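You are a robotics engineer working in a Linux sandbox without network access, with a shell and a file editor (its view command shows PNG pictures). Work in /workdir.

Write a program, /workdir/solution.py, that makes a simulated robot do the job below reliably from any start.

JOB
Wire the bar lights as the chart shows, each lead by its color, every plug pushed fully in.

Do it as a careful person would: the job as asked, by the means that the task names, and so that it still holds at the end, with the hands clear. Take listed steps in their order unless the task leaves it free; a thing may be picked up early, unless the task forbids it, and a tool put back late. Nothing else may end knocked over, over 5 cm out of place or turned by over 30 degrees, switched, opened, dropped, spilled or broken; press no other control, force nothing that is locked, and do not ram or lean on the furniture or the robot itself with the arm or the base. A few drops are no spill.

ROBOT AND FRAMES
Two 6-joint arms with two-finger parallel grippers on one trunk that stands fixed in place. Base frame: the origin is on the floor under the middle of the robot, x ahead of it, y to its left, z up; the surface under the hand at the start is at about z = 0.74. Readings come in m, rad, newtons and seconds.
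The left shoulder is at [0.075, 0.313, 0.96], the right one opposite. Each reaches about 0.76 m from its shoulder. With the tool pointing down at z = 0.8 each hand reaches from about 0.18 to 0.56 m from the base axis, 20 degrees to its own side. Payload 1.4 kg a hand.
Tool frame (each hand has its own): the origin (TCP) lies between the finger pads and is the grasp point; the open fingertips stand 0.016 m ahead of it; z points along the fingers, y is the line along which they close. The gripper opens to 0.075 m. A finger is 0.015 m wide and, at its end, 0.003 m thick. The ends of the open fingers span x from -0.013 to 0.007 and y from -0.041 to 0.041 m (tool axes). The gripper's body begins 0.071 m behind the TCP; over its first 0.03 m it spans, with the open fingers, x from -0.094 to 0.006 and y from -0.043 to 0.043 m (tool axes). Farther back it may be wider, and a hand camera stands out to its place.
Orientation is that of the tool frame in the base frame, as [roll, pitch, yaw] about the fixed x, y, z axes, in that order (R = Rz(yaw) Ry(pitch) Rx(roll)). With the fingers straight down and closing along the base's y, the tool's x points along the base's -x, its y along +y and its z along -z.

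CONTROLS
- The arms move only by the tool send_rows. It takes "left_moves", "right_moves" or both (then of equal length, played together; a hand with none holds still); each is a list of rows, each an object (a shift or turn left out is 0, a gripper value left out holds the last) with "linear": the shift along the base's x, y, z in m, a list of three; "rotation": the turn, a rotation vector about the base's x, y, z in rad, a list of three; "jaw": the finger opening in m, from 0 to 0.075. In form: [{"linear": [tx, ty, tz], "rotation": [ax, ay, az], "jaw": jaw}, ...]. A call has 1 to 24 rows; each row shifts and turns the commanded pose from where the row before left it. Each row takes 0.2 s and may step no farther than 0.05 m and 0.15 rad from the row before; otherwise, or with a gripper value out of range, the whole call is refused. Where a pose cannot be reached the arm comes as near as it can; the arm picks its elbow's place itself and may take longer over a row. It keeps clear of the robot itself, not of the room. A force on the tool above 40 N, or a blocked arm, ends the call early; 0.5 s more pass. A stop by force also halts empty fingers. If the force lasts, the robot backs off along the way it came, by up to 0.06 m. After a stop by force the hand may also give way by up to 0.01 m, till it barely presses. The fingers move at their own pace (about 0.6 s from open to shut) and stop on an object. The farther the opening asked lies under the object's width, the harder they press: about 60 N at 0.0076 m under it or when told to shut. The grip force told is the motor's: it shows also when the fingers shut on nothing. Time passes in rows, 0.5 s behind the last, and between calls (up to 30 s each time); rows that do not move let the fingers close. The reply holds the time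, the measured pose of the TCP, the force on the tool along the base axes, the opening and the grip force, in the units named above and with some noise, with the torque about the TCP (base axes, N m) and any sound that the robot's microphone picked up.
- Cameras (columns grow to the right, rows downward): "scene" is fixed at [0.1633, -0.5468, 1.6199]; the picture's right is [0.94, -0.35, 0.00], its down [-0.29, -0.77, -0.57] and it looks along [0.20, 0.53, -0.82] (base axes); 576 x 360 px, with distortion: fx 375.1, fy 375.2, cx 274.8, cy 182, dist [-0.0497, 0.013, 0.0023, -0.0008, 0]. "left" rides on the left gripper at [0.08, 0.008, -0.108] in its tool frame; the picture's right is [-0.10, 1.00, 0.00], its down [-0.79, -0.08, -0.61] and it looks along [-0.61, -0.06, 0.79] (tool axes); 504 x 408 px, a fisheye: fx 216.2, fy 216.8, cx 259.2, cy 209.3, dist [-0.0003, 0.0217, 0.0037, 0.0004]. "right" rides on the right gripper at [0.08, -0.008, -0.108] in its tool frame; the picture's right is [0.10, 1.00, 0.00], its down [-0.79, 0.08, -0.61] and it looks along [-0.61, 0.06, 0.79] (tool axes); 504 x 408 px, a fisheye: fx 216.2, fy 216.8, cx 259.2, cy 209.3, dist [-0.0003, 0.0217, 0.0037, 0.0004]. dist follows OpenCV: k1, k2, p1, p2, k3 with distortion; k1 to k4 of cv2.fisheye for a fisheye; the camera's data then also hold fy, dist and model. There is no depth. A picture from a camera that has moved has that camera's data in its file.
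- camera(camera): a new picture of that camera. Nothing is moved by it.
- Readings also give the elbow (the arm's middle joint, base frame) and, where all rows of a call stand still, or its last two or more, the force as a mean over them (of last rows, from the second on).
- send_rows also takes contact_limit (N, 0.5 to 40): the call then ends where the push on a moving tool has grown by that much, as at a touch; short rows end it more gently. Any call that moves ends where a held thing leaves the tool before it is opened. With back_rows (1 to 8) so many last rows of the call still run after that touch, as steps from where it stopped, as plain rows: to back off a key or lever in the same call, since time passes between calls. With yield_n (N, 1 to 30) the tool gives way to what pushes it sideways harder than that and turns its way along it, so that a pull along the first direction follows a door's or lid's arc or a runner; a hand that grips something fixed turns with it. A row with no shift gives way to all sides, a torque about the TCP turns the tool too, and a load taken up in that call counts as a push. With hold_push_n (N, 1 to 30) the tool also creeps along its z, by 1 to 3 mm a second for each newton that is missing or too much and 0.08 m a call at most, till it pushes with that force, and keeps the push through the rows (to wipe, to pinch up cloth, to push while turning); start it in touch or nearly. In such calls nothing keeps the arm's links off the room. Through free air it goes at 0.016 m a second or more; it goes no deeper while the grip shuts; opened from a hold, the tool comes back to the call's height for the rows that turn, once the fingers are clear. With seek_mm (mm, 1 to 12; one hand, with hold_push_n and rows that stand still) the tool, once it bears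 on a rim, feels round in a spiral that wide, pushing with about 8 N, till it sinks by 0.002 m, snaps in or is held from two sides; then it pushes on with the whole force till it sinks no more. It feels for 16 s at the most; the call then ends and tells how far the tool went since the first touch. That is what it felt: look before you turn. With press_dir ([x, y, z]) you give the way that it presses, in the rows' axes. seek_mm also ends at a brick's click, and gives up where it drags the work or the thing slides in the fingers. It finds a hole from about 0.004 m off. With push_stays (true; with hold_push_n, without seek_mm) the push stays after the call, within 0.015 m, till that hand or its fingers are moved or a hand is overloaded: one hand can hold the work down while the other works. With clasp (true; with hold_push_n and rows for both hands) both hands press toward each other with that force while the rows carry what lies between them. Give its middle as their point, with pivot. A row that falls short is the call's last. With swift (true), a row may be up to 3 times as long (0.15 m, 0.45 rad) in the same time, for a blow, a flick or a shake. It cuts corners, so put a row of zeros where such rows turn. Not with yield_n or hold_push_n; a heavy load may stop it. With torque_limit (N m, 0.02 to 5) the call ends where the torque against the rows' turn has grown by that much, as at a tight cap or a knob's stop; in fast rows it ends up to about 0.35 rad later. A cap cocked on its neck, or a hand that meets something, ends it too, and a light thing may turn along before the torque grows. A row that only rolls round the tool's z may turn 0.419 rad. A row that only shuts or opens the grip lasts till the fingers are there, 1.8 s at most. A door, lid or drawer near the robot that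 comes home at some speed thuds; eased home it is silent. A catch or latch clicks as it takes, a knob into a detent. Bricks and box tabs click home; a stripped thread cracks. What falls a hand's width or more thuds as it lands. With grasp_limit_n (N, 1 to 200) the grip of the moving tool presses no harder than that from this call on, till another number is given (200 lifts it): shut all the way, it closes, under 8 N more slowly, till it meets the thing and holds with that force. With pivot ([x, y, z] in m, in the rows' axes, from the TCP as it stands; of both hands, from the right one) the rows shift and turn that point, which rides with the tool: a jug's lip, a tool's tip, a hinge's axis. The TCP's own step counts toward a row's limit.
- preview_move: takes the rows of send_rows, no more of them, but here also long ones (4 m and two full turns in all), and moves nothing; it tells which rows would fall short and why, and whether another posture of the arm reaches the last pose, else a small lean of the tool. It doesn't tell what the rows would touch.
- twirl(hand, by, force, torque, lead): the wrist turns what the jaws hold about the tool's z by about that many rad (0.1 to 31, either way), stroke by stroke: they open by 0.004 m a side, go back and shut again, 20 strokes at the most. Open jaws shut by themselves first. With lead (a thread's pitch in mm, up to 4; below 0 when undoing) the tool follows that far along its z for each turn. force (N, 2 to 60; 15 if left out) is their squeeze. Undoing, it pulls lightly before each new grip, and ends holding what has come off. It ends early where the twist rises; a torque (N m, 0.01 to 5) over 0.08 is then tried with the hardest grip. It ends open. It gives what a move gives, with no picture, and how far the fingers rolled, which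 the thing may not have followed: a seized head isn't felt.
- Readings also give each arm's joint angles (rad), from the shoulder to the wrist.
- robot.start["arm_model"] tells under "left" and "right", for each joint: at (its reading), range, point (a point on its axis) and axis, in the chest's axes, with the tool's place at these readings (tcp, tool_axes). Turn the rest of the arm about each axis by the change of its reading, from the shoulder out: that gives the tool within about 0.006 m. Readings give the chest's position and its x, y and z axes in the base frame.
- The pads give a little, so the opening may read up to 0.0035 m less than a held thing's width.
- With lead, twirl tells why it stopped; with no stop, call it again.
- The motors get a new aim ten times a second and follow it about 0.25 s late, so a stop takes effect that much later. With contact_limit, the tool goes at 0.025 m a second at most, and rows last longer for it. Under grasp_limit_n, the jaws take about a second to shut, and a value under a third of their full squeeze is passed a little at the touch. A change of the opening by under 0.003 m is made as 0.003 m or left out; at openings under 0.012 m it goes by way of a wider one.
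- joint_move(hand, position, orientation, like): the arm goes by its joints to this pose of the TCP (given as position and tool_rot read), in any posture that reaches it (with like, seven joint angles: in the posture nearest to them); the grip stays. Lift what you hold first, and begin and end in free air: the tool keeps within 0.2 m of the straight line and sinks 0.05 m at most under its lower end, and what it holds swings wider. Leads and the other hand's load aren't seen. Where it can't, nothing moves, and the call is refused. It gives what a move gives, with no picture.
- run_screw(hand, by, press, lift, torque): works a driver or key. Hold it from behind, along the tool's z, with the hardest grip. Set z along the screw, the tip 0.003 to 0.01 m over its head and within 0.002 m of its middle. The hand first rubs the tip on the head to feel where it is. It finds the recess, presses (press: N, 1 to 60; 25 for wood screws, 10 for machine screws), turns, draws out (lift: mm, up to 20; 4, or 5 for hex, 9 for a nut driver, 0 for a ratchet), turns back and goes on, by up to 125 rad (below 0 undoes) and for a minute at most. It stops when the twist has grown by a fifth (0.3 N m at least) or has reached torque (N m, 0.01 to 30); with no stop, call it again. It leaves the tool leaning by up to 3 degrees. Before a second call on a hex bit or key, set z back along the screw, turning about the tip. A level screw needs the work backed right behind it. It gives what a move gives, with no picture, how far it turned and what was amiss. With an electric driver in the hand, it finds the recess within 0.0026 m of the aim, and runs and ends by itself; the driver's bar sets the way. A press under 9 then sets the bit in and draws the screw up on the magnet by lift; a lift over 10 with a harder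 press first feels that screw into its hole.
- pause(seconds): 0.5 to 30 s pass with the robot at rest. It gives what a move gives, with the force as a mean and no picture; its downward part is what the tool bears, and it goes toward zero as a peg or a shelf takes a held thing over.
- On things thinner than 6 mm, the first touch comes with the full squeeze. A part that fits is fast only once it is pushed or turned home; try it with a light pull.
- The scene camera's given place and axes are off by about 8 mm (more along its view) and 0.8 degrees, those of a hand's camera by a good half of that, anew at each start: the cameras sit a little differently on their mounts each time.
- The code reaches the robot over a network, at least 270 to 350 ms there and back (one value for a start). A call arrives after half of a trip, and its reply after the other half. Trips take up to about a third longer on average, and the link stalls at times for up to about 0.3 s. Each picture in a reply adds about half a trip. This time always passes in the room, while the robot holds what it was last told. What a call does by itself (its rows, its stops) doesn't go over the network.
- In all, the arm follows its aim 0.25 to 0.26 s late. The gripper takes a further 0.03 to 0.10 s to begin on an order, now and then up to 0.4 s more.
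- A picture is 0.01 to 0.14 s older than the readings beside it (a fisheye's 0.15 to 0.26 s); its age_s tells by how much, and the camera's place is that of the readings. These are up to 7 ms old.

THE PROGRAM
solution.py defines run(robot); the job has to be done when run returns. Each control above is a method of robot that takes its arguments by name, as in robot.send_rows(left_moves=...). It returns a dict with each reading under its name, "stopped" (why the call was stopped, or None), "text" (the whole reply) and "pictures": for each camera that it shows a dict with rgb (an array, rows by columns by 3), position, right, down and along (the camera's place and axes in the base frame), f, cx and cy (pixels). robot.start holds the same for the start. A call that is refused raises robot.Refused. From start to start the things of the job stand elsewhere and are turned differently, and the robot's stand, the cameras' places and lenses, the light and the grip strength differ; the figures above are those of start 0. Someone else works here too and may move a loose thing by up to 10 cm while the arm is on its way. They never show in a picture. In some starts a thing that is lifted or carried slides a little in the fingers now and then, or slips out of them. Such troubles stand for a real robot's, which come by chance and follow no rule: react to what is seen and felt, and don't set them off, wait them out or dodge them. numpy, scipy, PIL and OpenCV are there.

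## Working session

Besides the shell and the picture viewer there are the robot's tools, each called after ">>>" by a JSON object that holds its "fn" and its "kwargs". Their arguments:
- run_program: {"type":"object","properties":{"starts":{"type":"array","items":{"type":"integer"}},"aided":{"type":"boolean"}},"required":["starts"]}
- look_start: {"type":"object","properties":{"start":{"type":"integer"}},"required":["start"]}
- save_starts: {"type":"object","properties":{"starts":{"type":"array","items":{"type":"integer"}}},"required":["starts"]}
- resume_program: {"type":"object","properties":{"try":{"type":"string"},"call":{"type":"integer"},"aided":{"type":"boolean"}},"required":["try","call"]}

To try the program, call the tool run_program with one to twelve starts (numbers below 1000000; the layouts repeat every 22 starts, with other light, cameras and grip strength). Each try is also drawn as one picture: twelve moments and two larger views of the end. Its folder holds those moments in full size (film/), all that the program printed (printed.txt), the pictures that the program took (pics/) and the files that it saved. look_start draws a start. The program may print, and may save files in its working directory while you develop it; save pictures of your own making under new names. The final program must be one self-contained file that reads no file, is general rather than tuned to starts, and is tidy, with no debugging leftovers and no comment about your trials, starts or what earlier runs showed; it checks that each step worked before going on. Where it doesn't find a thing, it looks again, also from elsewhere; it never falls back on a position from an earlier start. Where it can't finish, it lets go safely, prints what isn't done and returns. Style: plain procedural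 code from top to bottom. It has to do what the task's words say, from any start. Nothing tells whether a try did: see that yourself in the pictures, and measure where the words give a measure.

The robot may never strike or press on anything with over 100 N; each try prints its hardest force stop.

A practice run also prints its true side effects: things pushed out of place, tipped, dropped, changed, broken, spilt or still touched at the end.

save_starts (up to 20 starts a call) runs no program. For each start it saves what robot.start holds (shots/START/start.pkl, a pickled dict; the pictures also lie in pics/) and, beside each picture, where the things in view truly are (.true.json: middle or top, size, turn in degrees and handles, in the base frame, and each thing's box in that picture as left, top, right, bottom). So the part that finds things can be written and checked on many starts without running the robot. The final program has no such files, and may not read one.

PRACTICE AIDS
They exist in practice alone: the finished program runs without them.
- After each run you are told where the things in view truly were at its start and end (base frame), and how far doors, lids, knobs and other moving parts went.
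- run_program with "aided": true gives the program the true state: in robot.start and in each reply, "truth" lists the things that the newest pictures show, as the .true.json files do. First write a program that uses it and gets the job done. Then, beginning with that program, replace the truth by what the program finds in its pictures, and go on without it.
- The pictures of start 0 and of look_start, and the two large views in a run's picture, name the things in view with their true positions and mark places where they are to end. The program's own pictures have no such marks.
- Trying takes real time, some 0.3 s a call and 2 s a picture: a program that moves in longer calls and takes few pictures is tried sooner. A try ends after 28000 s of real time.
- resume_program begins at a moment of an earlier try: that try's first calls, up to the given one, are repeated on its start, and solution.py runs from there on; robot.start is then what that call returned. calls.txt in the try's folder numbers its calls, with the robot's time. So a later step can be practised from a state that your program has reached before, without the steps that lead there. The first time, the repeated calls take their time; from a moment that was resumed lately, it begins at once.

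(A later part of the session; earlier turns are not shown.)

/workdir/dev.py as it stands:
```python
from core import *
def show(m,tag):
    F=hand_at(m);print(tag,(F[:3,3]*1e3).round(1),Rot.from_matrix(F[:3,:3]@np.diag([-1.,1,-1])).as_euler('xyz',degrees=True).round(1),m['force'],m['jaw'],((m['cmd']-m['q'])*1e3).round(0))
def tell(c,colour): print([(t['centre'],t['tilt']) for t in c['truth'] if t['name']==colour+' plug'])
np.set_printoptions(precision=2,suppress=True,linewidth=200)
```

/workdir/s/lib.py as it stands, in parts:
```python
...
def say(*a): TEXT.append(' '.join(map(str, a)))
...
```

```bash
cd /workdir; cat > sh.sh <<'E'
#!/bin/bash
# usage: sh.sh run [extra grep -v pattern]
awk '/^errors/{n++; if(n==2){p=1;next}} p||!/^(view|  pic|errors)/' runs/$1/say.txt | grep -v '^  pic\|^view' | grep -v "${2:-zzzz}" | sed "s/np.float64//g; s/np.int64//g; s/array//g; s/  */ /g" | cut -c1-200
E
chmod +x sh.sh; ./sh.sh 027_start0
```

```text
buried [('black', (77)), ('yellow', (8)), ('green', (3)), ('red', (0)), ('blue', (0))] ['black', 'yellow']
== yellow [(([-64.9, 216.7]), (93.0), (0.08), 'left', (0, 30, 0)), (([ -43.3, -168.5]), (-88.0), (0.24), 'left', (0, 30, 0))]
raised [ -0.1 -65. 216.3 91.4 -0.4 1. ] 0.17 621
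down [0.1 0.3 0.9] -0.003 [-0.7 0.9 5.5]
shut [0.2 2.9 1. ] 0.011
edges [189.5 204.3] 0.121
held [-0.1 -0.1 -0.8]
 nose 11.0 [-10.7 -0.5 0.3]
 nose 6.0 [-6.3 -0.3 -0.2]
 nose 2.0 [-1.8 0.4 0.8]
 nose -2.0 [ 0.5 -0.2 -0.5]
 nose -5.0 [ 1.3 0.1 -0.6]
touch [ 5.1 0.1 -0. ] [-8.9 -0.3 2.2]
 ! 210.1 None ['heard: snap']
push [11.3 0.5 -0.2] 6.2 True [-7.6 0.2 1.8] [-0.1 -1.1 -0. ]
== yellow [(([ -44.7, -171.5]), (-66.0), (0.25), 'left', (0, 30, 0))]
raised [ -0.2 -46.6 -170.6 -65.5 1.8 -2.3] 0.19 684
down [-0.1 -0.7 -0.9] -0.003 [-2. 2.7 4.2]
shut [ 0.2 -0.9 -0.8] 0.011
edges [190.3 203.8] 0.124
held [-0. -0.2 1.3]
 nose 11.0 [-11.3 0.4 -0.8]
 nose 6.0 [-7. -0.1 -1.1]
 nose 2.0 [-0.4 -0.8 0.9]
 nose -2.0 [-0.1 0.1 -0.5]
touch [ 3.1 -0. 0.4] [-3.4 0.1 -1.4]
 ! 259.9 None ['heard: snap']
push [10.1 -0.3 0.2] 7.0 True [-3.3 0.4 -3.1] [-0.7 -1.4 0.2]
buried [('black', (271)), ('green', (3)), ('red', (4)), ('blue', (0))] ['black']
== black [(([-120.6, 304. ]), (89.0), (0.05), 'left', (0, 30, 0)), (([-120.5, -79.8]), (-92.0), (0.26), 'left', (0, 30, 0))]
raised [ -0.2 -120.2 304.9 88.1 0.3 7.7] 0.22 608
down [0.1 1.1 1.3] -0.003 [-1.1 -0.3 8. ]
shut [0.1 4.1 1. ] 0.011
edges [190.5 213. ] 0.031
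held [ 1. 4.3 -15.6]
rest [-109.9 269.6] 82.0
== black [(([-110.8, 271.9]), (69.0), (0.02), 'left', (0, 30, 0)), (([-116.1, -88.7]), (-57.0), (0.27), 'left', (0, 30, 0))]
raised [ -0.2 -110.6 270.8 69. 1. 2.2] 0.21 643
down [0.4 0.3 0.5] -0.003 [-1.7 -1.5 7.9]
shut [0.3 1.7 0.3] 0.011
edges [189.8 197.6] 0.027
held [-1.7 -2.6 11.7]
rest [-106.5 253.5] 86.0
== black [(([-104.6, 257.1]), (59.0), (0.0), 'left', (0, 30, 0)), (([-123.8, -80. ]), (-43.0), (0.26), 'left', (0, 30, 0))]
raised [ -0.2 -105.1 257.6 58.7 -0. 8.7] 0.23 605
down [-0.2 0.4 1.7] -0.003 [-3.3 -0.9 10.7]
shut [-0.4 2. 1.6] 0.011
edges [189.8 202.3] 0.061
held [-0.5 -0.9 3.3]
 nose 11.0 [-11.2 -1.5 -0.4]
 nose 6.0 [-6. -1.7 -0.2]
 nose 2.0 [-2. -0.2 0.4]
 nose -2.0 [-0.1 0.2 -1.5]
touch [ 3.3 0.9 -1.3] [-6.9 -0.1 -0.1]
 ! 410.8 None ['heard: snap']
push [10.2 1.4 -1.1] 6.9 True [-2.5 0.4 -2.3] [ 0.2 -1.2 0.4]
== black [(([-131.8, -60.6]), (-83.0), (0.24), 'left', (0, 30, 0))]
raised [ -0.1 -131.3 -60. -82.6 0.8 5.4] 0.27 623
down [-0.8 -0.4 2.1] -0.003 [-1.8 1.3 5.6]
shut [ 0.6 -0.7 1.8] 0.011
edges [191.3 204.3] 0.169
held [0.3 0.2 2. ]
 nose 11.0 [-12.7 1.1 -1.1]
 nose 6.0 [-5.5 -0.3 0.7]
 nose 2.0 [-1.9 0. -0.6]
 nose -2.0 [ 0.4 0.5 -1.2]
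 nose -5.0 [ 1.2 0.6 -1.1]
touch [ 4.3 0.5 -0.5] [-7.3 -0.3 -0.5]
 ! 461.8 None ['heard: snap']
push [11.4 0.1 -0.8] 7.1 True [-6.1 -0.5 2.2] [ 0. -0.9 -0. ]
buried [('green', (22)), ('red', (7)), ('blue', (0))] []
== red [(([115.3, 226.7]), (95.0), (1.54), 'left', (0, 24, -5)), (([ 81.9, -151.3]), (-100.0), 20, None, None)]
raised [ -0.9 118.1 229. 91.3 -6.1 -42. ] 0.48 298
 ! 483.3 None ["left hand out of reach, approached as far as the arm can: row 14 (row 14: the arm can't take that pose from this posture; short by 0.009 m and 0.105 rad)"]
== red [(([145.3, 226.3]), (95.0), (2.25), 'left', (0, 30, -15)), (([ 81.9, -151.3]), (-100.0), 20, None, None)]
== red [(([113.6, 230. ]), (94.0), (1.42), 'left', (0, 30, -5)), (([ 81.9, -151.3]), (-100.0), 20, None, None)]
== red [(([117.2, 228.7]), (95.0), (1.54), 'left', (0, 24, -5)), (([ 81.9, -151.3]), (-100.0), 20, None, None)]
raised [ -0.8 117.7 229. 92.3 -6.7 -42.7] 0.48 303
== red [(([125.4, 227.5]), (95.0), (1.83), 'left', (0, 30, -10)), (([ 81.9, -151.3]), (-100.0), 20, None, None)]
== red [(([146.3, 238.5]), (96.0), (2.25), 'left', (0, 30, -15)), (([ 81.9, -151.3]), (-100.0), 20, None, None)]
raised [ -6.8 146.5 240. 82.9 -8.1 0. ] 1.79 32
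== red [(([107. , 227.8]), (95.0), (1.42), 'left', (0, 30, -5)), (([ 81.9, -151.3]), (-100.0), 20, None, None)]
== red [(([118.1, 228.1]), (95.0), (1.54), 'left', (0, 24, -5)), (([ 81.9, -151.3]), (-100.0), 20, None, None)]
raised [ -0.8 117.6 228.1 93.3 -6.2 -44.2] 0.49 301
== red [(([188.2, 247.9]), (95.0), (5.03), 'left', (0, 12, -20)), (([ 81.9, -151.3]), (-100.0), 20, None, None)]
raised [ -8.5 195.2 254.6 57.6 -7.2 -0.5] 1.88 106
== red [(([116.9, 227.2]), (95.0), (1.54), 'left', (0, 24, -5)), (([ 81.9, -151.3]), (-100.0), 20, None, None)]
raised [ -0.9 117.3 228.2 92.2 -6. -43.1] 0.49 299
== red [(([120.2, 228.9]), (95.0), (1.83), 'left', (0, 30, -10)), (([ 81.9, -151.3]), (-100.0), 20, None, None)]
raised [ -0.5 118.4 227.1 93.3 -1.7 -7.4] 0.28 598
down [-0.7 -3.7 -0.5] -0.003 [-0.7 0.1 1.2]
shut [-0.8 -5.4 -0.1] 0.0107
over [ 93.6 25.4 528.8] [ -95. -350. 0.] [0.8 0.5 0.3]
edges [188.6 204.1] 0.124
held [-0.5 -0.4 -1.8]
 nose 11.0 [-10.7 0.2 0. ]
 nose 6.0 [-6.5 -0.1 -0.9]
 nose 2.0 [-1.8 0.2 0.9]
 nose -2.0 [-1.4 -0. 1.1]
touch [ 1.8 -0.4 2. ] [-9.4 1.6 1.3]
 ! 637.0 None ['heard: snap']
push [ 8.6 -0.7 1.8] 6.8 True [-5.4 1.2 2.1] [-0.1 -1. -0.2]
== red [(([-125.9, -302.4]), (-82.0), (0.2), 'left', (0, 30, 0))]
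raised [ -0.3 -124.4 -314.7 -81.2 -5.9 15.7] 0.19 0
== red [(([-122.9, -307.2]), (-82.0), (0.2), 'left', (0, 30, 0))]
raised [ -0.6 -125.1 -303.5 -81.8 4.9 -3.2] 0.28 623
down [-2.3 -0. -1.8] -0.003 [ 1.1 -1.3 5.1]
shut [-1.2 -0. -1.9] 0.011
edges [191.1 204.9] 0.143
held [0.4 0.4 0.7]
 nose 11.0 [-12. 2.5 -2. ]
 nose 6.0 [-5.4 -0.5 -0.5]
 nose 2.0 [-2.2 0.4 0.2]
 nose -2.0 [-0.9 -0.1 -0.1]
touch [ 1.9 -0.8 0.5] [-7.7 3.2 1.1]
 ! 715.9 None ['heard: snap']
push [ 8.7 -0.7 1. ] 6.8 True [-4. 2.4 -0.9] [-0.5 -0.7 0.1]
buried [('green', (1)), ('blue', (0))] []
== green [(([107.9, 302.1]), (80.0), (1.0), 'left', (0, 30, 0)), (([131.2, -80.3]), (-81.0), (1.99), 'left', (0, 38, 10))]
raised [ -0.1 112.7 310.7 78.7 -9. 16. ] 0.2 0
== green [(([113.2, 302.1]), (79.0), (1.0), 'left', (0, 30, 0)), (([131.2, -80.3]), (-81.0), (1.99), 'left', (0, 38, 10))]
== green [(([158.5, 306.4]), (79.0), (3.83), 'left', (0, 30, -10)), (([131.2, -80.3]), (-81.0), (1.99), 'left', (0, 38, 10))]
raised [ -6.9 134.3 -91.9 -74.4 -9.4 0. ] 1.65 66
== green [(([158.6, 306.5]), (79.0), (1.83), 'left', (0, 30, -10)), (([106.6, 301.2]), (78.0), (3.12), 'left', (0, 24, 0))]
raised [ -7.1 163.3 311.5 64.8 -0.3 -0. ] 1.82 40
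== green [(([106.5, 300.3]), (78.0), (3.12), 'left', (0, 24, 0)), (([118.2, -67.3]), (-66.0), (2.37), 'left', (0, 24, 15))]
raised [ -0.5 114.5 -65.5 -64.8 0.4 -1.8] 0.41 648
down [3.1 1.1 4.8] -0.003 [-3.4 1.6 0.7]
shut [ 6.7 4.2 12.8] 0.0
== green [(([106.5, 300.3]), (78.0), (3.12), 'left', (0, 24, 0)), (([120.1, -69.5]), (-69.0), (2.37), 'left', (0, 24, 15))]
raised [ -0.6 123. -68.9 -71.3 0.6 15.5] 0.33 594
down [1.2 1. 1. ] -0.003 [ 3. -1.6 -0.4]
shut [ 0.7 0.9 -1.9] 0.011
over [101.8 126.8 521.4] [ -95. -350. 0.] [0.8 0.6 0.1]
 ! 820.6 None ["left hand out of reach, approached as far as the arm can: row 16 (row 16: the arm can't take that pose from this posture; short by 0.012 m and 0.017 rad)"]
edges [188.6 205.1] 0.064
held [-0.4 -0.6 2.1]
 nose 11.0 [-10.9 -0.9 0.6]
 nose 6.0 [-9.1 0.6 -2.5]
 nose 2.0 [-3.2 0.4 1. ]
 nose -2.0 [-2.2 0.2 0.6]
touch [ 1.2 -0.3 1.6] [-7.9 -0.1 3.2]
 ! 858.1 None ['heard: snap']
push [ 7.3 -0.6 1.6] 6.2 True [-7.7 0.9 4.3] [-0.1 -1.2 -0.1]
== green [(([-136.9, -263.3]), (-85.0), (0.08), 'left', (0, 30, 0))]
raised [ -0.2 -136.7 -273.2 -82.7 -4. 35.9] 0.25 0
== green [(([-135.4, -264.7]), (-85.0), (0.08), 'left', (0, 30, 0))]
raised [ -0.4 -137.3 -269.4 -82.1 -1.4 28.7] 0.23 0
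== green [(([-134.7, -268.7]), (-84.0), (0.08), 'left', (0, 30, 0))]
raised [ -0.2 -136.5 -266.5 -83.8 4. -4.3] 0.22 655
down [-0. 0.5 1.8] -0.003 [-1. 2.2 1.7]
shut [-0. 0.4 1.6] 0.0107
edges [186.2 200.7] 0.066
held [-1.8 -2.2 0.7]
 nose 11.0 [-10.7 1.8 -1.2]
 nose 6.0 [-5.6 -0.8 0.6]
 nose 2.0 [-2.2 -0.2 0. ]
 nose -2.0 [-0.4 0. 0.2]
touch [ 3.7 -1.4 1.5] [-4.5 -0.5 1.9]
 ! 968.9 None ['heard: snap']
push [10. -1.1 0.9] 6.4 True [-4.3 2.5 -0.4] [-0.7 -1.1 -0.1]
buried [('blue', (4))] []
== blue [(([154.3, 201.6]), (89.0), (2.25), 'left', (0, 30, -15)), (([ 155.8, -181.1]), (-91.0), (3.31), 'right', (1, 24, 10))]
raised [ -0.6 157.2 199.4 89.5 -4.2 6.6] 0.22 302
down [-0.1 -3. 4.6] -0.003 [ 3.8 -1.4 0.2]
shut [-0.6 -3.2 2.5] 0.0107
over [129.7 -3.6 526.9] [ -95. -350. 0.] [0.8 0.5 0.3]
edges [185. 201.] 0.09
held [-2.1 -2.3 -1.7]
 nose 11.0 [-14.5 1.3 -2.7]
 nose 6.0 [-6.5 1.1 -1.3]
 nose 2.0 [-1.1 -0.1 0.8]
 nose -2.0 [-0.3 0.3 0.7]
touch [ 2.6 -0.4 1.8] [-6. 1.7 0.5]
 ! 1036.5 None ['heard: snap']
push [ 9.8 -0.4 2.1] 7.2 True [-4.2 0.6 0.1] [-0.4 -1.1 -0.1]
== blue [(([-121.7, -341.4]), (-79.0), (0.07), 'right', (0, 30, 0))]
raised [ -0.4 -122.4 -333.6 -80.4 2.9 7.5] 0.17 612
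down [ 0.6 -3.3 -0.9] -0.003 [-0.6 0.4 4.3]
shut [ 0.7 -1.5 -1. ] 0.011
edges [205.9 217.6] 0.117
held [-0. -0.1 0.3]
 nose 11.0 [-11.3 -0.1 -0.5]
 nose 6.0 [-3.4 1. 1.3]
 nose 2.0 [-2.1 0.3 0.7]
 nose -2.0 [-1. -1.1 -2.3]
 nose -5.0 [-0.2 -1. -2.1]
touch [3.1 0.7 1.2] [-7.6 -1. 2.7]
 ! 1095.0 None ['heard: snap']
push [9.4 0.6 1.4] 6.3 True [-6.5 -0.1 1.4] [-0. -0.8 -0.5]
```

```bash
cd /workdir; cat sh.sh; ./sh.sh 027_start12 nose | cut -c1-220 | head -300
```

```text
#!/bin/bash
# usage: sh.sh run [extra grep -v pattern]
awk '/^errors/{n++; if(n==2){p=1;next}} p||!/^(view|  pic|errors)/' runs/$1/say.txt | grep -v '^  pic\|^view' | grep -v "${2:-zzzz}" | sed "s/np.float64//g; s/np.int64//g; s/array//g; s/  */ /g" | cut -c1-200
buried [('black', (141)), ('yellow', (16)), ('green', (9)), ('red', (0)), ('blue', (0))] ['black', 'yellow']
== black [(([-155. , 184.2]), (99.0), (0.07), 'left', (1, 0, 0)), (([ -90.6, -194.5]), (-81.0), (0.37), 'left', (0, 30, 0))]
raised [ -0.4 -153.6 185.1 97.4 6.4 0.5] 0.2 639
down [ 0.4 0.9 -2.5] -0.003 [-0.2 0.4 1.4]
shut [ 0.7 1.2 -3.3] 0.0109
rest [-103.3 150.9] 53.0
== black [(([-102.4, 147.7]), (53.0), (0.11), 'left', (0, 30, 0)), (([ -86.2, -210. ]), (-68.0), (0.39), 'left', (0, 30, 0))]
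raised [ -0.4 -102.2 147.3 52. 1.7 6.2] 0.22 611
down [ 0.1 -1.2 0.7] -0.003 [-0.1 0.7 5.4]
shut [0.1 2.2 0.7] 0.0109
edges [197.1 208.9] 0.031
held [-0.4 -0.8 4.3]
touch [ 4.2 1.3 -2.6] [-8.9 1.2 5.2]
 ! 289.9 stopped in row 17 (left hand): the arm was blocked; the commanded pose is now the measured one []
push [ 1.1 2.3 -4.2] -3.0 False [-4.3 -1.3 4. ] [0.7 2.4 0.2]
edges [215.6 235.9] 0.06
held [ 6. 14. -15.]
rest [-99.6 139.7] 37.0
== black [(([-96.7, 138.1]), (17.0), (0.12), 'left', (0, 30, 0)), (([-123.1, -76.8]), (-16.0), (0.25), 'left', (0, 30, 0))]
raised [ -0.3 -97.6 138.7 17.5 1.2 -0.6] 0.26 614
down [-0.4 0.4 1.1] -0.003 [-2.5 0.4 7.2]
shut [-0.5 1. 1.1] 0.0109
edges [196.1 205.8] 0.035
held [-1.3 -2.1 7.9]
touch [ 0.7 0.4 -2. ] [-7.5 0.4 -0.8]
push [ 3.6 1.1 -3.1] 2.9 False [-8.9 -0.6 3.9] [-0.1 0.2 0.2]
 ! 354.2 stopped in row 14 (left hand): the arm was blocked; the commanded pose is now the measured one []
push [-0.4 1.6 -5. ] -1.1 False [-4.8 -1.4 3.4] [0.1 1.6 0.2]
edges [196.6 206.6] 0.034
held [-0.4 -2. 7.3]
touch [ 1.4 0.6 -2.6] [-6.7 1.4 1.3]
push [ 4.3 1.1 -2.4] 2.9 False [-6.9 -0.6 3. ] [-0.3 -0.4 -0.3]
push [ 5. 1. -2.] 3.6 False [-5.1 0.5 -0.4] [-0.3 -0.3 -0.3]
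edges [215.6 239.4] 0.178
held [ 5.4 15.9 -21.1]
rest [-100.7 141.3] 60.0
== black [(([-96.9, 141.4]), (26.0), (0.11), 'left', (0, 30, 0)), (([-136.8, -80.2]), (-10.0), (0.26), 'left', (0, 30, 0))]
raised [ -0.3 -97.3 142.2 25.6 0.4 1.8] 0.27 616
down [-2.3 4.2 2.1] -0.003 [-3.4 1.3 9.2]
shut [-0.8 1.9 2.1] 0.0109
edges [195.9 206.1] 0.038
held [-1.3 -2.1 7.1]
touch [ 2.7 -0.2 -2.6] [-11.6 1.9 6. ]
push [ 4.8 2.4 -2.2] 2.2 False [-9.3 -0.3 4.2] [ 1.1 -0. 0.2]
 ! 445.6 stopped in row 14 (left hand): the arm was blocked; the commanded pose is now the measured one []
push [-0.6 2.9 -3.9] -3.2 False [-5.1 -0.9 5.1] [1.4 1.8 0.1]
edges [214.2 233.7] 0.046
held [ 5.8 12.7 -13.3]
rest [-92.4 149.8] 59.0
== black [(([-92. , 151.3]), (23.0), (0.1), 'left', (0, 30, 0)), (([-152.8, -74.6]), (-17.0), (0.25), 'left', (0, 30, 0))]
raised [ -0.1 -91. 151. 23.2 -2.8 -0.8] 0.25 614
down [-0.5 0.8 4.8] -0.003 [-2.6 0.8 7.1]
shut [0.1 1.1 4.6] 0.0109
edges [195.9 204.9] 0.035
held [-1.6 -2.5 9.2]
touch [ 1.9 0.9 -3.5] [-5.3 1. 1.1]
push [ 3.8 0.9 -3.8] 2.0 False [-8.2 0.7 3.5] [0.1 0.4 0.3]
push [ 4.3 1.2 -3.3] 2.5 False [-1.9 -0.6 -1. ] [-0.3 0.4 0.3]
edges [211.9 235.7] 0.059
held [ 4.7 13.5 -20.2]
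rest [-88.4 160.2] 62.0
== black [(([-86.5, 159.8]), (24.0), (0.1), 'left', (0, 30, 0)), (([-169. , -72.8]), (-23.0), (0.25), 'left', (0, 30, 0))]
raised [ -0.3 -84.8 159.7 23.1 -3.5 -2.2] 0.26 612
down [-1.2 -0.3 5.2] -0.003 [-4.3 0.2 11.1]
shut [-0.6 0.5 5.3] 0.0109
edges [195.6 208.6] 0.045
held [-0.8 -1.2 2.6]
touch [2.8 0.5 0.1] [-7.1 0.2 -0.9]
 ! 570.0 None ['heard: snap']
push [10. -0.3 -0.2] 7.3 True [-6. 0.6 -0.5] [-0.2 -1.3 0.1]
== black [(([-179.4, -49.8]), (-96.0), (0.23), 'left', (0, 30, 0))]
raised [ -0.2 -178. -49.6 -95.8 3.1 3.4] 0.24 651
down [-0.8 -0.2 1.1] -0.003 [-0.7 2.9 6. ]
shut [ 0.3 -2.5 0.9] 0.0109
edges [195.9 209.7] 0.101
held [-0.5 -0.8 1.3]
touch [2.8 1.1 0.1] [-6.4 1.1 1.2]
 ! 624.4 None ['heard: snap']
push [9.7 1. 0.4] 6.9 True [-2.4 0.3 0.2] [ 0.8 -1.2 0.5]
buried [('yellow', (30)), ('green', (109)), ('red', (1)), ('blue', (0))] ['yellow']
== yellow [(([-42.4, 234.5]), (92.0), (0.1), 'left', (0, 24, 0)), (([ -9.4, -148.7]), (-86.0), (0.22), 'left', (0, 30, 30))]
raised [ -0. -44.6 234.2 92.7 -0.9 1.3] 0.19 613
down [0.7 2.9 1.1] -0.003 [-1.8 1.3 4.9]
shut [1.1 4.7 1.2] 0.0109
edges [193.4 212.1] 0.054
held [-0.9 -0.7 -0.9]
touch [5.6 0.7 0.3] [-5. 1.3 -0.5]
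 ! 673.6 None ['heard: snap']
push [11.7 0.7 0.3] 6.2 True [-5.9 0.7 1.1] [ 0.4 -0.8 0.3]
== yellow [(([ -23.1, -198.5]), (-102.0), (0.27), 'left', (0, 30, 15))]
raised [ -0.3 -23.5 -198.6 -104.3 -0.1 9.5] 0.19 670
down [0.4 1.3 2.4] -0.003 [-9.1 10.2 3.6]
shut [1.9 3.2 2.4] 0.0109
edges [189.4 206.1] 0.092
held [-2.8 -3.1 -2.1]
touch [1.8 0.5 0.7] [-8.6 2.1 1.6]
 ! 732.7 None ['heard: snap']
push [9.6 0.8 1.6] 7.7 True [-5.8 1.3 0.4] [-0.2 -0.8 0.3]
buried [('green', (132)), ('red', (13)), ('blue', (0))] []
== blue [(([107.1, 186.8]), (95.0), (5.24), 'left', (1, 12, 0)), (([ 142. , -193.5]), (-85.0), (0.95), 'right', (0, 24, 10))]
raised [ -0.2 144.5 -195.4 -84.7 -2. -3.9] 0.2 623
down [-0. 3.4 1.7] -0.003 [-3.3 0. 1.2]
shut [0. 3.3 1.5] 0.0109
over [117.9 5.8 526.9] [ -95. -350. 0.] [0.7 0.7 0.3]
 ! 783.0 None ['right hand out of reach, approached as far as the arm can: row 10 (row 10: joint 4 at its end (1 is at the shoulder); short by 0.01 m and 0.07 rad)']
edges [198.6 215.6] 0.089
held [-1.5 -1.5 -1.2]
touch [2.6 0.1 2.2] [-7.7 -2. -0.2]
 ! 811.0 None ['heard: snap']
push [9.2 0.3 1.9] 6.5 True [-6.1 -1.3 1.2] [ 0.5 -1.1 -0.1]
== blue [(([ -91.4, -343.8]), (-68.0), (0.08), 'right', (0, 30, 0))]
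raised [ -0.2 -91.3 -343.9 -68. 1.1 1.9] 0.16 625
down [ 0.1 -0.4 0.8] -0.003 [-0.6 1.6 8.9]
shut [-0.1 -2.6 0.8] 0.0112
edges [203.3 215.3] 0.112
held [-0.1 -0.2 1. ]
touch [ 4.2 -0.1 -0.4] [-10.6 0.1 2.5]
 ! 866.1 None ['heard: snap']
push [11.1 -0.3 -0. ] 6.8 True [-4.7 1.5 -2.1] [-0.3 -1. 0.4]
buried [('green', (171)), ('red', (13))] []
== green [(([ 69.1, 172.6]), (90.0), 20, None, None), (([ 71.9, -211.2]), (-101.0), 20, None, None)]
rake left [ 0.1 0. -1. ] 0.004173214455097612
raked [ 39.3 -2.1 -10. ] [-5.7 0.7 1. ]
== green [(([ 74.2, 173.9]), (88.0), 20, None, None), (([ 71.9, -211.2]), (-101.0), 20, None, None)]
rake left [ 0.1 0. -1. ] 0.006
raked [36.7 1. -6.7] [-9.9 2.5 0.9]
== green [(([ 80. , 173.8]), (83.0), (6.62), 'left', (1, 24, 5)), (([ 71.9, -211.2]), (-101.0), 20, None, None)]
raised [ -0.5 80.4 174.6 82.8 0.4 -3.2] 0.2 604
down [-0.3 1. -2.1] 0.004 [ 8.5 -1.1 0.5]
shut [-0.4 1.2 -2.3] 0.0109
over [ 80.8 -22.5 551.7] [ -95. -350. 0.] [ 0.1 0.2 -1. ]
rest [-85.7 -2.1] 89.0
== green [(([-89.9, -8. ]), (80.0), (0.05), 'right', (0, 30, 0)), (([-122.8, -373.1]), (-84.0), (0.19), 'right', (0, 30, 0))]
raised [ -0.4 -87. -7.2 91.8 5.1 -20.4] 0.22 538
down [ 0.1 -0.9 -2.2] -0.003 [-0.4 -0.1 0.6]
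shut [-0.3 1. -3.2] 0.0112
edges [202.3 210.6] 0.011
held [-1.4 -2.3 8. ]
touch [ 4.2 -0.2 -0.6] [-8.1 -0.6 1.5]
push [ 4.8 -0.4 -1.3] 0.6 False [-10.9 -4.7 2.3] [-0.7 -0.1 1. ]
edges [202.8 214.5] 0.021
held [-0.4 -0.6 1.5]
touch [ 3.4 -0. -1.5] [-6.3 1.3 2.5]
push [ 3.5 -0. -1.9] 0.1 False [-7.8 -1. 1.9] [-0.6 0.4 0.8]
edges [202.8 213.8] 0.016
held [-2. -0.3 3.1]
touch [2.5 1.3 0.3] [-7.6 -1.1 4.2]
push [ 4.7 -0.1 2.4] 2.2 False [-6.3 -0.1 5.2] [-1.1 -0.2 0.8]
push [ 5. -0.9 2.2] 2.5 False [-9.7 -1.3 5.7] [-1.1 -0.3 0.7]
edges [202.8 214. ] 0.02
held [-2. -0.2 2.7]
touch [ 3.9 -0.1 3.5] [-7.5 -1.2 3.1]
push [ 4.3 -0. 2.8] 0.4 False [-6.8 -0.2 5.1] [-0.7 0.1 0.9]
edges [203. 212.5] 0.012
held [-0.7 -1.4 5.5]
touch [ 3.1 0.2 -2. ] [-5.6 0.6 2. ]
push [ 5.9 -0.7 0.5] 2.8 False [-6.8 0.3 3.2] [-1. 0. 0.7]
push [ 6.1 -0.6 0.7] 3.0 False [-6.5 1. 3.9] [-1. 0.1 0.6]
edges [197.2 216. ] 0.011
held [ -1.7 -0.8 -10. ]
touch [ 4. 1.7 -5.3] [-8.8 -0.7 0.6]
push [ 4.1 1.9 -5.5] 0.1 False [-5.9 2.3 0.8] [-0.4 1. 0.5]
edges [212.5 236. ] -0.0
held [-4.2 -0. 0. ]
touch [ 1.4 -0.8 3. ] [-7.5 -0.1 2.2]
push [ 2.8 -0.3 4.4] 1.3 False [-7.3 0. 1.7] [-0.2 0.1 0.7]
push [ 2.8 -0.5 4.2] 1.3 False [-9.7 -2.3 4.8] [-0.2 0.1 0.6]
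rest [-121.6 -28.2] 88.0
== green [(([-115.4, -30.2]), (86.0), (0.07), 'right', (0, 30, 0)), (([-141.4, -290.3]), (-32.0), (0.1), 'right', (0, 30, 0))]
raised [ 0.2 -116.2 -31.9 83.5 4.2 -1.4] 0.2 671
down [-0.1 0.5 -1.5] -0.003 [-0.1 -0.8 3.1]
shut [ 0.3 1.8 -1.2] 0.0109
edges [202.3 215.8] 0.059
held [-0.3 -0.2 -1.5]
touch [ 2.7 -0.3 0.5] [-8.1 -3.3 1.2]
 ! 1253.7 None ['heard: snap']
push [ 9.6 -0.2 0.7] 7.0 True [-5.2 -0.9 1.4] [ 0. -1.6 -0.3]
== green [(([-149.2, -238.7]), (-87.0), (0.05), 'right', (0, 30, 0))]
raised [ -0.5 -148.5 -240.2 -86.6 1.1 10.9] 0.25 596
down [-0.4 0.6 2.1] -0.003 [ 1.1 -0.5 8.3]
shut [-0.5 -2.9 1.9] 0.0109
edges [202.3 215. ] 0.045
held [-0.4 -0.5 -0.1]
touch [ 5. -0.4 0.7] [-8.1 -0.2 -0.3]
 ! 1314.3 None ['heard: snap']
push [11.8 0.1 0.4] 6.8 True [-7.7 -0.2 4.2] [ 0.1 -0.8 0.2]
buried [('red', (16))] []
== red [(([ 83.5, 104.3]), (92.0), (7.24), 'left', (1, 24, 5)), (([ 73.6, -276.4]), (-105.0), 20, None, None)]
raised [ -1.4 85.1 106. 93.6 3.4 -8.8] 0.38 574
down [-2.3 -0.4 1.7] -0.003 [ 1.4 0.3 -0.1]
shut [-2.3 -0.2 1.5] 0.0105
over [ 80.7 -88. 539. ] [ -95. -350. 0.] [ 0.1 0.2 -1. ]
rest [ -56.1 -105.5] 79.0
== red [(([ -55.3, -108.3]), (83.0), (0.11), 'right', (0, 30, 0)), (([ -88.1, -400.2]), (-51.0), (0.29), 'right', (0, 30, 0))]
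raised [ -0.6 -55.2 -99.8 81. 6.8 -29.6] 0.27 429
down [-0.3 0.5 -3.2] -0.003 [-3.2 -1.2 2.1]
shut [-0.1 0.6 -3.5] 0.0112
edges [198.8 216.3] 0.04
held [-1.2 -0.5 -8. ]
touch [ 4.7 -0.6 -2.4] [-3.8 1.9 1.2]
push [ 5.1 -0.7 -2.5] 0.4 False [-4.2 0.9 1.1] [-0.8 0.9 1.1]
edges [206.8 223.8] 0.018
held [ 1.9 4.2 -9.1]
touch [ 8.6 1. -0.5] [-10.5 -3.6 0.2]
push [ 8.6 0.8 -0.1] 0.0 False [-6.2 -1. 0.6] [-0.1 -0. 0.5]
edges [207.1 220.6] 0.033
held [ 1.7 2.8 -2.8]
touch [ 7.1 0.7 -0.8] [-7.7 -1.4 0.3]
push [ 7.2 0.7 -0.8] 0.2 False [-5.2 0.3 1. ] [0. 0.6 0.1]
edges [196.1 217.3] 0.055
held [ -2.1 -0.3 -14.4]
rest [ -55. -108.6] 77.0
== red [(([ -53.3, -111. ]), (64.0), (0.11), 'right', (0, 30, 0)), (([-117.2, -310. ]), (-28.0), (0.2), 'right', (0, 30, 0))]
raised [ -0.3 -53.2 -109.9 63.8 2.2 -3.2] 0.19 632
down [-0.3 0.3 -0.5] -0.003 [-2.7 -1. 5.9]
shut [-0.4 3.1 -0.6] 0.0109
edges [205.6 222.8] 0.071
held [ 1.5 3.6 -9.3]
touch [ 5.6 -0.2 -1.1] [-7.7 -2.6 0.4]
push [10.2 0.2 -1. ] 4.6 False [-6.3 -2. 2.3] [-0. -0.8 0.4]
push [10.8 0.1 -0.9] 5.2 False [-7. -0.5 0.5] [-0. -0.8 0.2]
edges [205.5 227. ] 0.022
held [ 1.4 5.8 -17.3]
rest [ -46.2 -141.4] 56.0
 ! 1615.2 stopped in row 9 (right hand): the force on the tool passed its limit at 40 N (the readings are from after the stop); the commanded pose is now the measured one []
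 ! 1619.5 None ['heard: pop']
== red [(([ -36.2, -139. ]), (26.0), (0.14), 'right', (0, 30, 0)), (([-125.8, -284.7]), (-17.0), (0.18), 'right', (0, 30, 0))]
raised [ -0.6 -36.9 -138.2 25.8 -0.5 0.7] 0.16 600
down [-0.5 -0.7 1.6] -0.003 [-1.6 -1. 6.9]
shut [ 0.5 -0.2 1.6] 0.0109
edges [202. 214.2] 0.084
held [-0.6 -0.9 0.9]
touch [ 5.5 -0.1 0.5] [-6.3 -0.7 2.4]
push [10.1 -0.2 0.4] 4.6 False [-7. -1.9 2. ] [ 0.2 -0.7 0.2]
 ! 1673.2 None ['heard: snap']
push [10.2 -0.7 0.1] 4.7 True [-6.8 -2.9 1.4] [ 0. -0.5 0.1]
== red [(([-135.2, -275.6]), (-74.0), (0.17), 'right', (0, 30, 0))]
raised [ -0.7 -135. -276.3 -73.9 1.1 7. ] 0.19 579
down [-1.4 -2.1 1.8] -0.003 [-0.5 -0.7 8.6]
shut [-1.7 -3.3 1.7] 0.0109
edges [203. 216.5] 0.147
held [ 0.1 0.3 -1.7]
touch [ 2.9 -0. 1.3] [-6. -0.6 1.7]
 ! 1725.5 None ['heard: snap']
push [8.8 0.2 1.3] 5.9 True [-7.9 -2.2 -1. ] [ 0.2 -0.7 -0.1]
```

```bash
cd /workdir/s; wc -l p*.py dev.py; cat p0_head.py p1_bar.py
```

```text
   93 p0_head.py
  177 p1_bar.py
  257 p2_arm.py
  113 p3_look.py
  174 p4_plugs.py
  220 p5_grip.py
  130 p6_insert.py
   57 p9_main.py
   32 dev.py
 1253 total
"""Wires the bar lights as the chart shows.

Everything is planned in the bar's frame: the origin lies on the table under the middle of the
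socket faces, x points into the sockets, y to the left and z up. Poses are 4 x 4 matrices.
"""
from itertools import product

import cv2
import numpy as np
from scipy.ndimage import gaussian_filter1d
from scipy.optimize import least_squares
from scipy.signal import argrelmax
from scipy.spatial.transform import Rotation

MM = 0.001
X, Y, Z = np.eye(3)
RNG = np.random.default_rng(0)


# ---------------------------------------------------------------- poses and lenses

def turn(w):
    angle = np.linalg.norm(w)
    if angle < 1e-12:
        return np.eye(3)
    x, y, z = w / angle
    K = np.array([[0, -z, y], [z, 0, -x], [-y, x, 0]])
    return np.eye(3) + np.sin(angle) * K + (1 - np.cos(angle)) * K @ K


def frame(position, axes=np.eye(3)):
    T = np.eye(4)
    T[:3, :3], T[:3, 3] = axes, position
    return T


def nudge(T, step):
    return frame(T[:3, 3] + step[:3], turn(np.asarray(step[3:6])) @ T[:3, :3])


def shifted(T, shift):
    return frame(T[:3, 3] + shift, T[:3, :3])


def gap(A, B):
    """The shift and turn that take pose B to pose A."""
    return np.r_[A[:3, 3] - B[:3, 3], Rotation.from_matrix(A[:3, :3] @ B[:3, :3].T).as_rotvec()]


def place(T, points):
    return points @ T[:3, :3].T + T[:3, 3]


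def heading(yaw, pitch=0, roll=0):
    """Axes whose x is turned left by yaw and raised by pitch (degrees)."""
    return Rotation.from_euler('xyz', [roll, -pitch, yaw], degrees=True).as_matrix()


def yaw_of(T):
    return np.arctan2(T[1, 0], T[0, 0])


def hand_pose(position, yaw=0, pitch=0, roll=0):
    """A tool pose: at pitch 0 the fingers point down, with more they swing toward the heading."""
    return frame(position, heading(yaw, pitch, roll) @ np.diag([-1., 1, -1]))


def upright(axes):
    U, _, V = np.linalg.svd(np.array(axes).T)
    return U @ V


def project(lens, eye, points):
    Q = (points - eye[:3, 3]) @ eye[:3, :3]
    r = np.hypot(Q[..., 0], Q[..., 1]) + 1e-12
    t = np.arctan2(r, Q[..., 2])
    k, t2 = lens['dist'], t * t
    scale = t * (1 + t2 * (k[0] + t2 * (k[1] + t2 * (k[2] + t2 * k[3])))) / r
    return Q[..., :2] * scale[..., None] * [lens['f'], lens['fy']] + [lens['cx'], lens['cy']]


def in_view(lens, uv):
    rows, columns = lens['rgb'].shape[:2]
    u, v = uv[..., 0], uv[..., 1]
    inside = (u > 3) & (u < columns - 4) & (v > 3) & (v < rows - 4)
    return inside & (np.hypot(u - lens['cx'], v - lens['cy']) < 1.11 * lens['f'])


def sample(image, uv, how=cv2.INTER_LINEAR):
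    flat = np.float32(uv).reshape(-1, uv.shape[-2], 2)
    return cv2.remap(image, flat, None, how).reshape(uv.shape[:-1] + image.shape[2:])


# ---------------------------------------------------------------- the bar

# The sockets from left to right: unit, label, y.
SOCKETS = {'driver OUT': .2549, 'dimmer IN': .1777, 'dimmer OUT': .1376, 'splitter IN': .0754, 'splitter A': .0393,
           'splitter B': .0032, 'splitter C': -.033, 'amber IN': -.1061, 'white IN': -.1864, 'blue IN': -.2665}
HOLE_HEIGHT = .025
# The units' middles and half widths, then the units and their board as boxes.
UNITS = [(.255, .035), (.1577, .04), (.0212, .075), (-.1061, .029), (-.1864, .029), (-.2665, .029)]
BAR = np.array([([.001, y - w, 0], [.057, y + w, .048]) for y, w in UNITS] + [([-.004, -.31, 0], [.062, .31, .009])])
CHART_FOOT, CHART_LEAN = .183, .36           # the chart's sheet stands behind the bar and leans back


def arc(u, v, ru, rv, start, end):
    t = np.radians(np.linspace(start, end, 17))
    return list(zip(u + ru * np.cos(t), v + rv * np.sin(t)))


LETTERS = {
    'IN': [[(-5.6, -4.2), (-5.6, 4.2)], [(-1.6, -4.2), (-1.6, 4.2), (5.4, -4.2), (5.4, 4.2)]],
    'OUT': [arc(-9.3, 0, 4, 4.3, 0, 360), [(-2, 4.2)] + arc(1.1, -1.3, 3.1, 3, 180, 360) + [(4.2, 4.2)],
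            [(7.3, 4.2), (13.6, 4.2)], [(10.4, 4.2), (10.4, -4.2)]],
    'A': [[(-3.7, -4.2), (0, 4.3), (3.7, -4.2)], [(-2.5, -1.9), (2.5, -1.9)]],
    'B': [[(-3.2, .2)] + arc(1, 2.2, 2.1, 2, -90, 90) + [(-3.2, 4.2), (-3.2, -4.2)] + arc(1.2, -2, 2.3, 2.2, -90, 90)],
    'C': [arc(.1, 0, 3.9, 4.3, 40, 320)]}


def drawn(width, height, strokes, pen):
    """A pattern with 2 px to the mm, from strokes given in mm about its middle."""
    image = np.zeros((height * 8, width * 8), np.uint8)
    for stroke in strokes:
        line = np.int32([((u + width / 2) * 8, (height / 2 - v) * 8) for u, v in stroke])
        cv2.polylines(image, [line], False, 255, int(pen * 8))
    return cv2.resize(np.float32(image) / 255, (width * 2, height * 2), interpolation=cv2.INTER_AREA)


def bar_marks():
    """What can be matched on the bar: kind, middle, the pattern's up direction and the pattern."""
    marks = []
    dot = [[(0, 0), (0, 0)]]
    ring = drawn(14, 14, [arc(0, 0, 3.6, 3.6, 0, 360)], 1.3) - .3 * drawn(14, 14, dot, 5.5)
    step = drawn(16, 10, [[(-20, -10), (20, -10)]], 20)
    for name, y in SOCKETS.items():
        unit, label = name.split()
        pale = unit in ('driver', 'dimmer')
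        letters = drawn({'IN': 22, 'OUT': 34}.get(label, 18), 15, LETTERS[label], 2)
        marks.append(('label', [.0007, y, .0397 if pale else .04], Z, -letters if pale else letters))
        marks.append(('hole', [0, y, HOLE_HEIGHT], Z, ring if unit == 'splitter' else -drawn(14, 14, dot, 6)))
        if not pale:
            marks.append(('edge', [.001, y, .011], Z, step[2:-2]))
        if unit == 'splitter':
            marks.append(('edge', [.0573, y, .0472], X, -step))
    marks += [('edge', [-.0036, y, .0003], Z, step[1:-1]) for y in np.arange(-.29, .3, .029)]
    marks.append(('text', [.0302, .021, .049], X, drawn(104, 24, [[(-40, 0), (40, 0)]], 9)))
    marks += [('lamp', [.0298, UNITS[i][0], .0538], X, sign * drawn(58, 58, dot, 46)) for i, sign in ((3, 1), (5, -1))]
    return [(kind, np.array(middle), up, pattern) for kind, middle, up, pattern in marks]


def bar_swatches():
    """Points on and before the bar, with their rough brightness and warmth."""
    rows = []
    for y in np.arange(-.33, .331, .01):
        rows.append((-.02, y, 0, .85, 0))
        if abs(y) < .305:
            rows.append((-.008, y, .004, .4, .1))
        for i, (low, high) in enumerate(BAR[:6]):
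            if low[1] + .003 < y < high[1] - .003:
                rows += [(0, y, z, (.55, .75, .15, .3, .3, .3)[i], 0) for z in (.014, .028)]
                for x in (.008, .02, .034, .046):
                    if i > 2 and np.hypot(x - .027, y - (low[1] + high[1]) / 2) < .022:
                        rows.append((x, y, .052) + ((.6, .6), (.85, 0), (.55, -.5))[i - 3])
                    else:
                        rows.append((x, y, .048, (.6, .85, .2, .45, .45, .45)[i], 0))
    return np.array(rows)


MARKS = bar_marks()
SWATCHES = bar_swatches()
TRUST = {'label': 1, 'hole': .8, 'edge': .4, 'text': .4, 'lamp': .25}


def behind_bar(eye, points, grow=-MM):
    """Which points the bar hides from this camera."""
    ray = (points - eye[:3, 3] + 1e-9)[..., None, :]
    a, b = (BAR[:, 0] - grow - eye[:3, 3]) / ray, (BAR[:, 1] + grow - eye[:3, 3]) / ray
    enter, leave = np.minimum(a, b).max(-1), np.maximum(a, b).min(-1)
    return ((enter < leave) & (enter > 0) & (enter < 1)).any(-1)


def likeness(picture, eyes, blur):
    """How much the picture looks like the bar, for each of these camera poses."""
    Q = np.einsum('knj,kji->kni', SWATCHES[:, :3] - eyes[:, None, :3, 3], eyes[:, :3, :3])
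    uv = project(picture, np.eye(4), Q)
    shown = sample(picture['free'], uv)
    count = shown.sum(1, keepdims=True) + 1
    total = 0
    for name, expected, weight in (('grey', SWATCHES[:, 3], 1), ('warm', SWATCHES[:, 4], .5)):
        found = sample(cv2.GaussianBlur(picture[name], (0, 0), blur), uv)
        a, b = [(v - (v * shown).sum(1, keepdims=True) / count) * shown for v in (found, expected)]
        total += weight * (a * b).sum(1) / np.sqrt((a * a).sum(1) * (b * b).sum(1) + 1)
    return total * np.sqrt(count[:, 0] / len(SWATCHES))


def rough_eye(picture, eye, doubt):
    """A random search about eye for the camera pose that explains the picture best."""
    spread = doubt * np.array([.02] * 3 + [.05] * 3)
    mean, cover = np.zeros(6), np.diag(spread ** 2)
    for count in [500] * 2 + [200] * 12:
        steps = RNG.multivariate_normal(mean, cover, count)
        score = likeness(picture, np.array([nudge(eye, s) for s in steps]), 1.5) - .004 * ((steps / spread) ** 2).sum(1)
        best = steps[np.argsort(-score)[:20]]
        mean, cover = best.mean(0), np.cov(best.T) + .25 * cover
    return nudge(eye, mean)


def peak(a, b, c):
    return .5 * (a - c) / min(a - 2 * b + c, -1e-9)


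def match_marks(picture, eye, reach):
    """Looks for each mark within reach px of its expected place. Gives kind, point, pixel, weights."""
    found = []
    for index, (kind, middle, up, pattern) in enumerate(MARKS):
        h, w = pattern.shape
        axes = np.array([-Y, up]) * MM
        probes = middle + np.array([[0, 0], [1, 0], [0, 1], [-w / 5, 0], [w / 5, 0], [0, -h / 5], [0, h / 5]]) @ axes
        uv = project(picture, eye, probes)
        view = eye[:3, 3] - middle
        if np.cross(-Y, up) @ view < .2 * np.linalg.norm(view) or sample(picture['free'], uv).min() < .5 \
                or behind_bar(eye, probes[[0, 3, 4]]).any():
            continue
        per_px = np.linalg.inv((uv[1:3] - uv[0]).T)
        grain = np.linalg.norm(per_px, axis=1)
        if kind in ('label', 'hole') and grain.max() > 4.2:
            continue
        edge = kind == 'edge'
        ru, rv = np.int32(np.clip(2 * reach * grain, 3, 50)) * [not edge, 1]
        u, v = np.meshgrid(np.arange(w + 2 * ru) - (w - 1) / 2 - ru, (h - 1) / 2 + rv - np.arange(h + 2 * rv))
        pixels = project(picture, eye, middle + np.dstack([u, v]) / 2 @ axes)
        patch = sample(picture['warm' if kind == 'lamp' else 'grey'], pixels, cv2.INTER_CUBIC)
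        soft = cv2.GaussianBlur(pattern, (0, 0), 1.6 * grain[0], sigmaY=1.6 * grain[1], borderType=cv2.BORDER_REPLICATE)
        score = cv2.matchTemplate(patch, soft, cv2.TM_CCOEFF_NORMED)
        i, j = np.unravel_index(score.argmax(), score.shape)
        if score[i, j] < (.8 if edge else .65) or i in (0, 2 * rv) or (not edge and j in (0, 2 * ru)):
            continue
        offset = np.array([0 if edge else j - ru + peak(*score[i, j - 1:j + 2]), rv - i - peak(*score[i - 1:i + 2, j])])
        weights = np.array([per_px[1] / grain[1], [0, 0]]) if edge else np.eye(2)
        found.append((kind, middle, project(picture, eye, middle + offset / 2 @ axes), weights * TRUST[kind], index))
    return found


def fit_eye(picture, guess, doubt, reaches):
    """The camera's pose from the bar's marks, with its information matrix; None where too few fit."""
    eye = guess
    for reach in reaches:
        found = match_marks(picture, eye, reach)
        if len(found) < 6:
            return None
        kinds, points, pixels, weights, index = map(np.array, zip(*found))

        def misfit(T):
            return np.einsum('nij,nj->ni', weights, project(picture, T, points) - pixels).ravel()

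        for _ in range(8):
            r = misfit(eye)
            slope = np.stack([(misfit(nudge(eye, e)) - r) / 1e-5 for e in np.eye(6) * 1e-5], 1)
            size = np.linalg.norm(r.reshape(-1, 2), axis=1)
            w = np.repeat(1 / (1 + (6 * size / reach) ** 2), 2) / .2 ** 2
            information = slope.T @ (w[:, None] * slope)
            pull = slope.T @ (w * r) + gap(eye, guess) / doubt ** 2
            eye = nudge(eye, -np.linalg.solve(information + np.diag(doubt ** -2.), pull))
    good = size < .7
    picture['found'] = [f for f, g in zip(found, good) if g]  #DEV
    if (kinds[good] == 'label').sum() < 3 or good.sum() < max(10, .7 * len(good)):
        return None
    return eye, information
```

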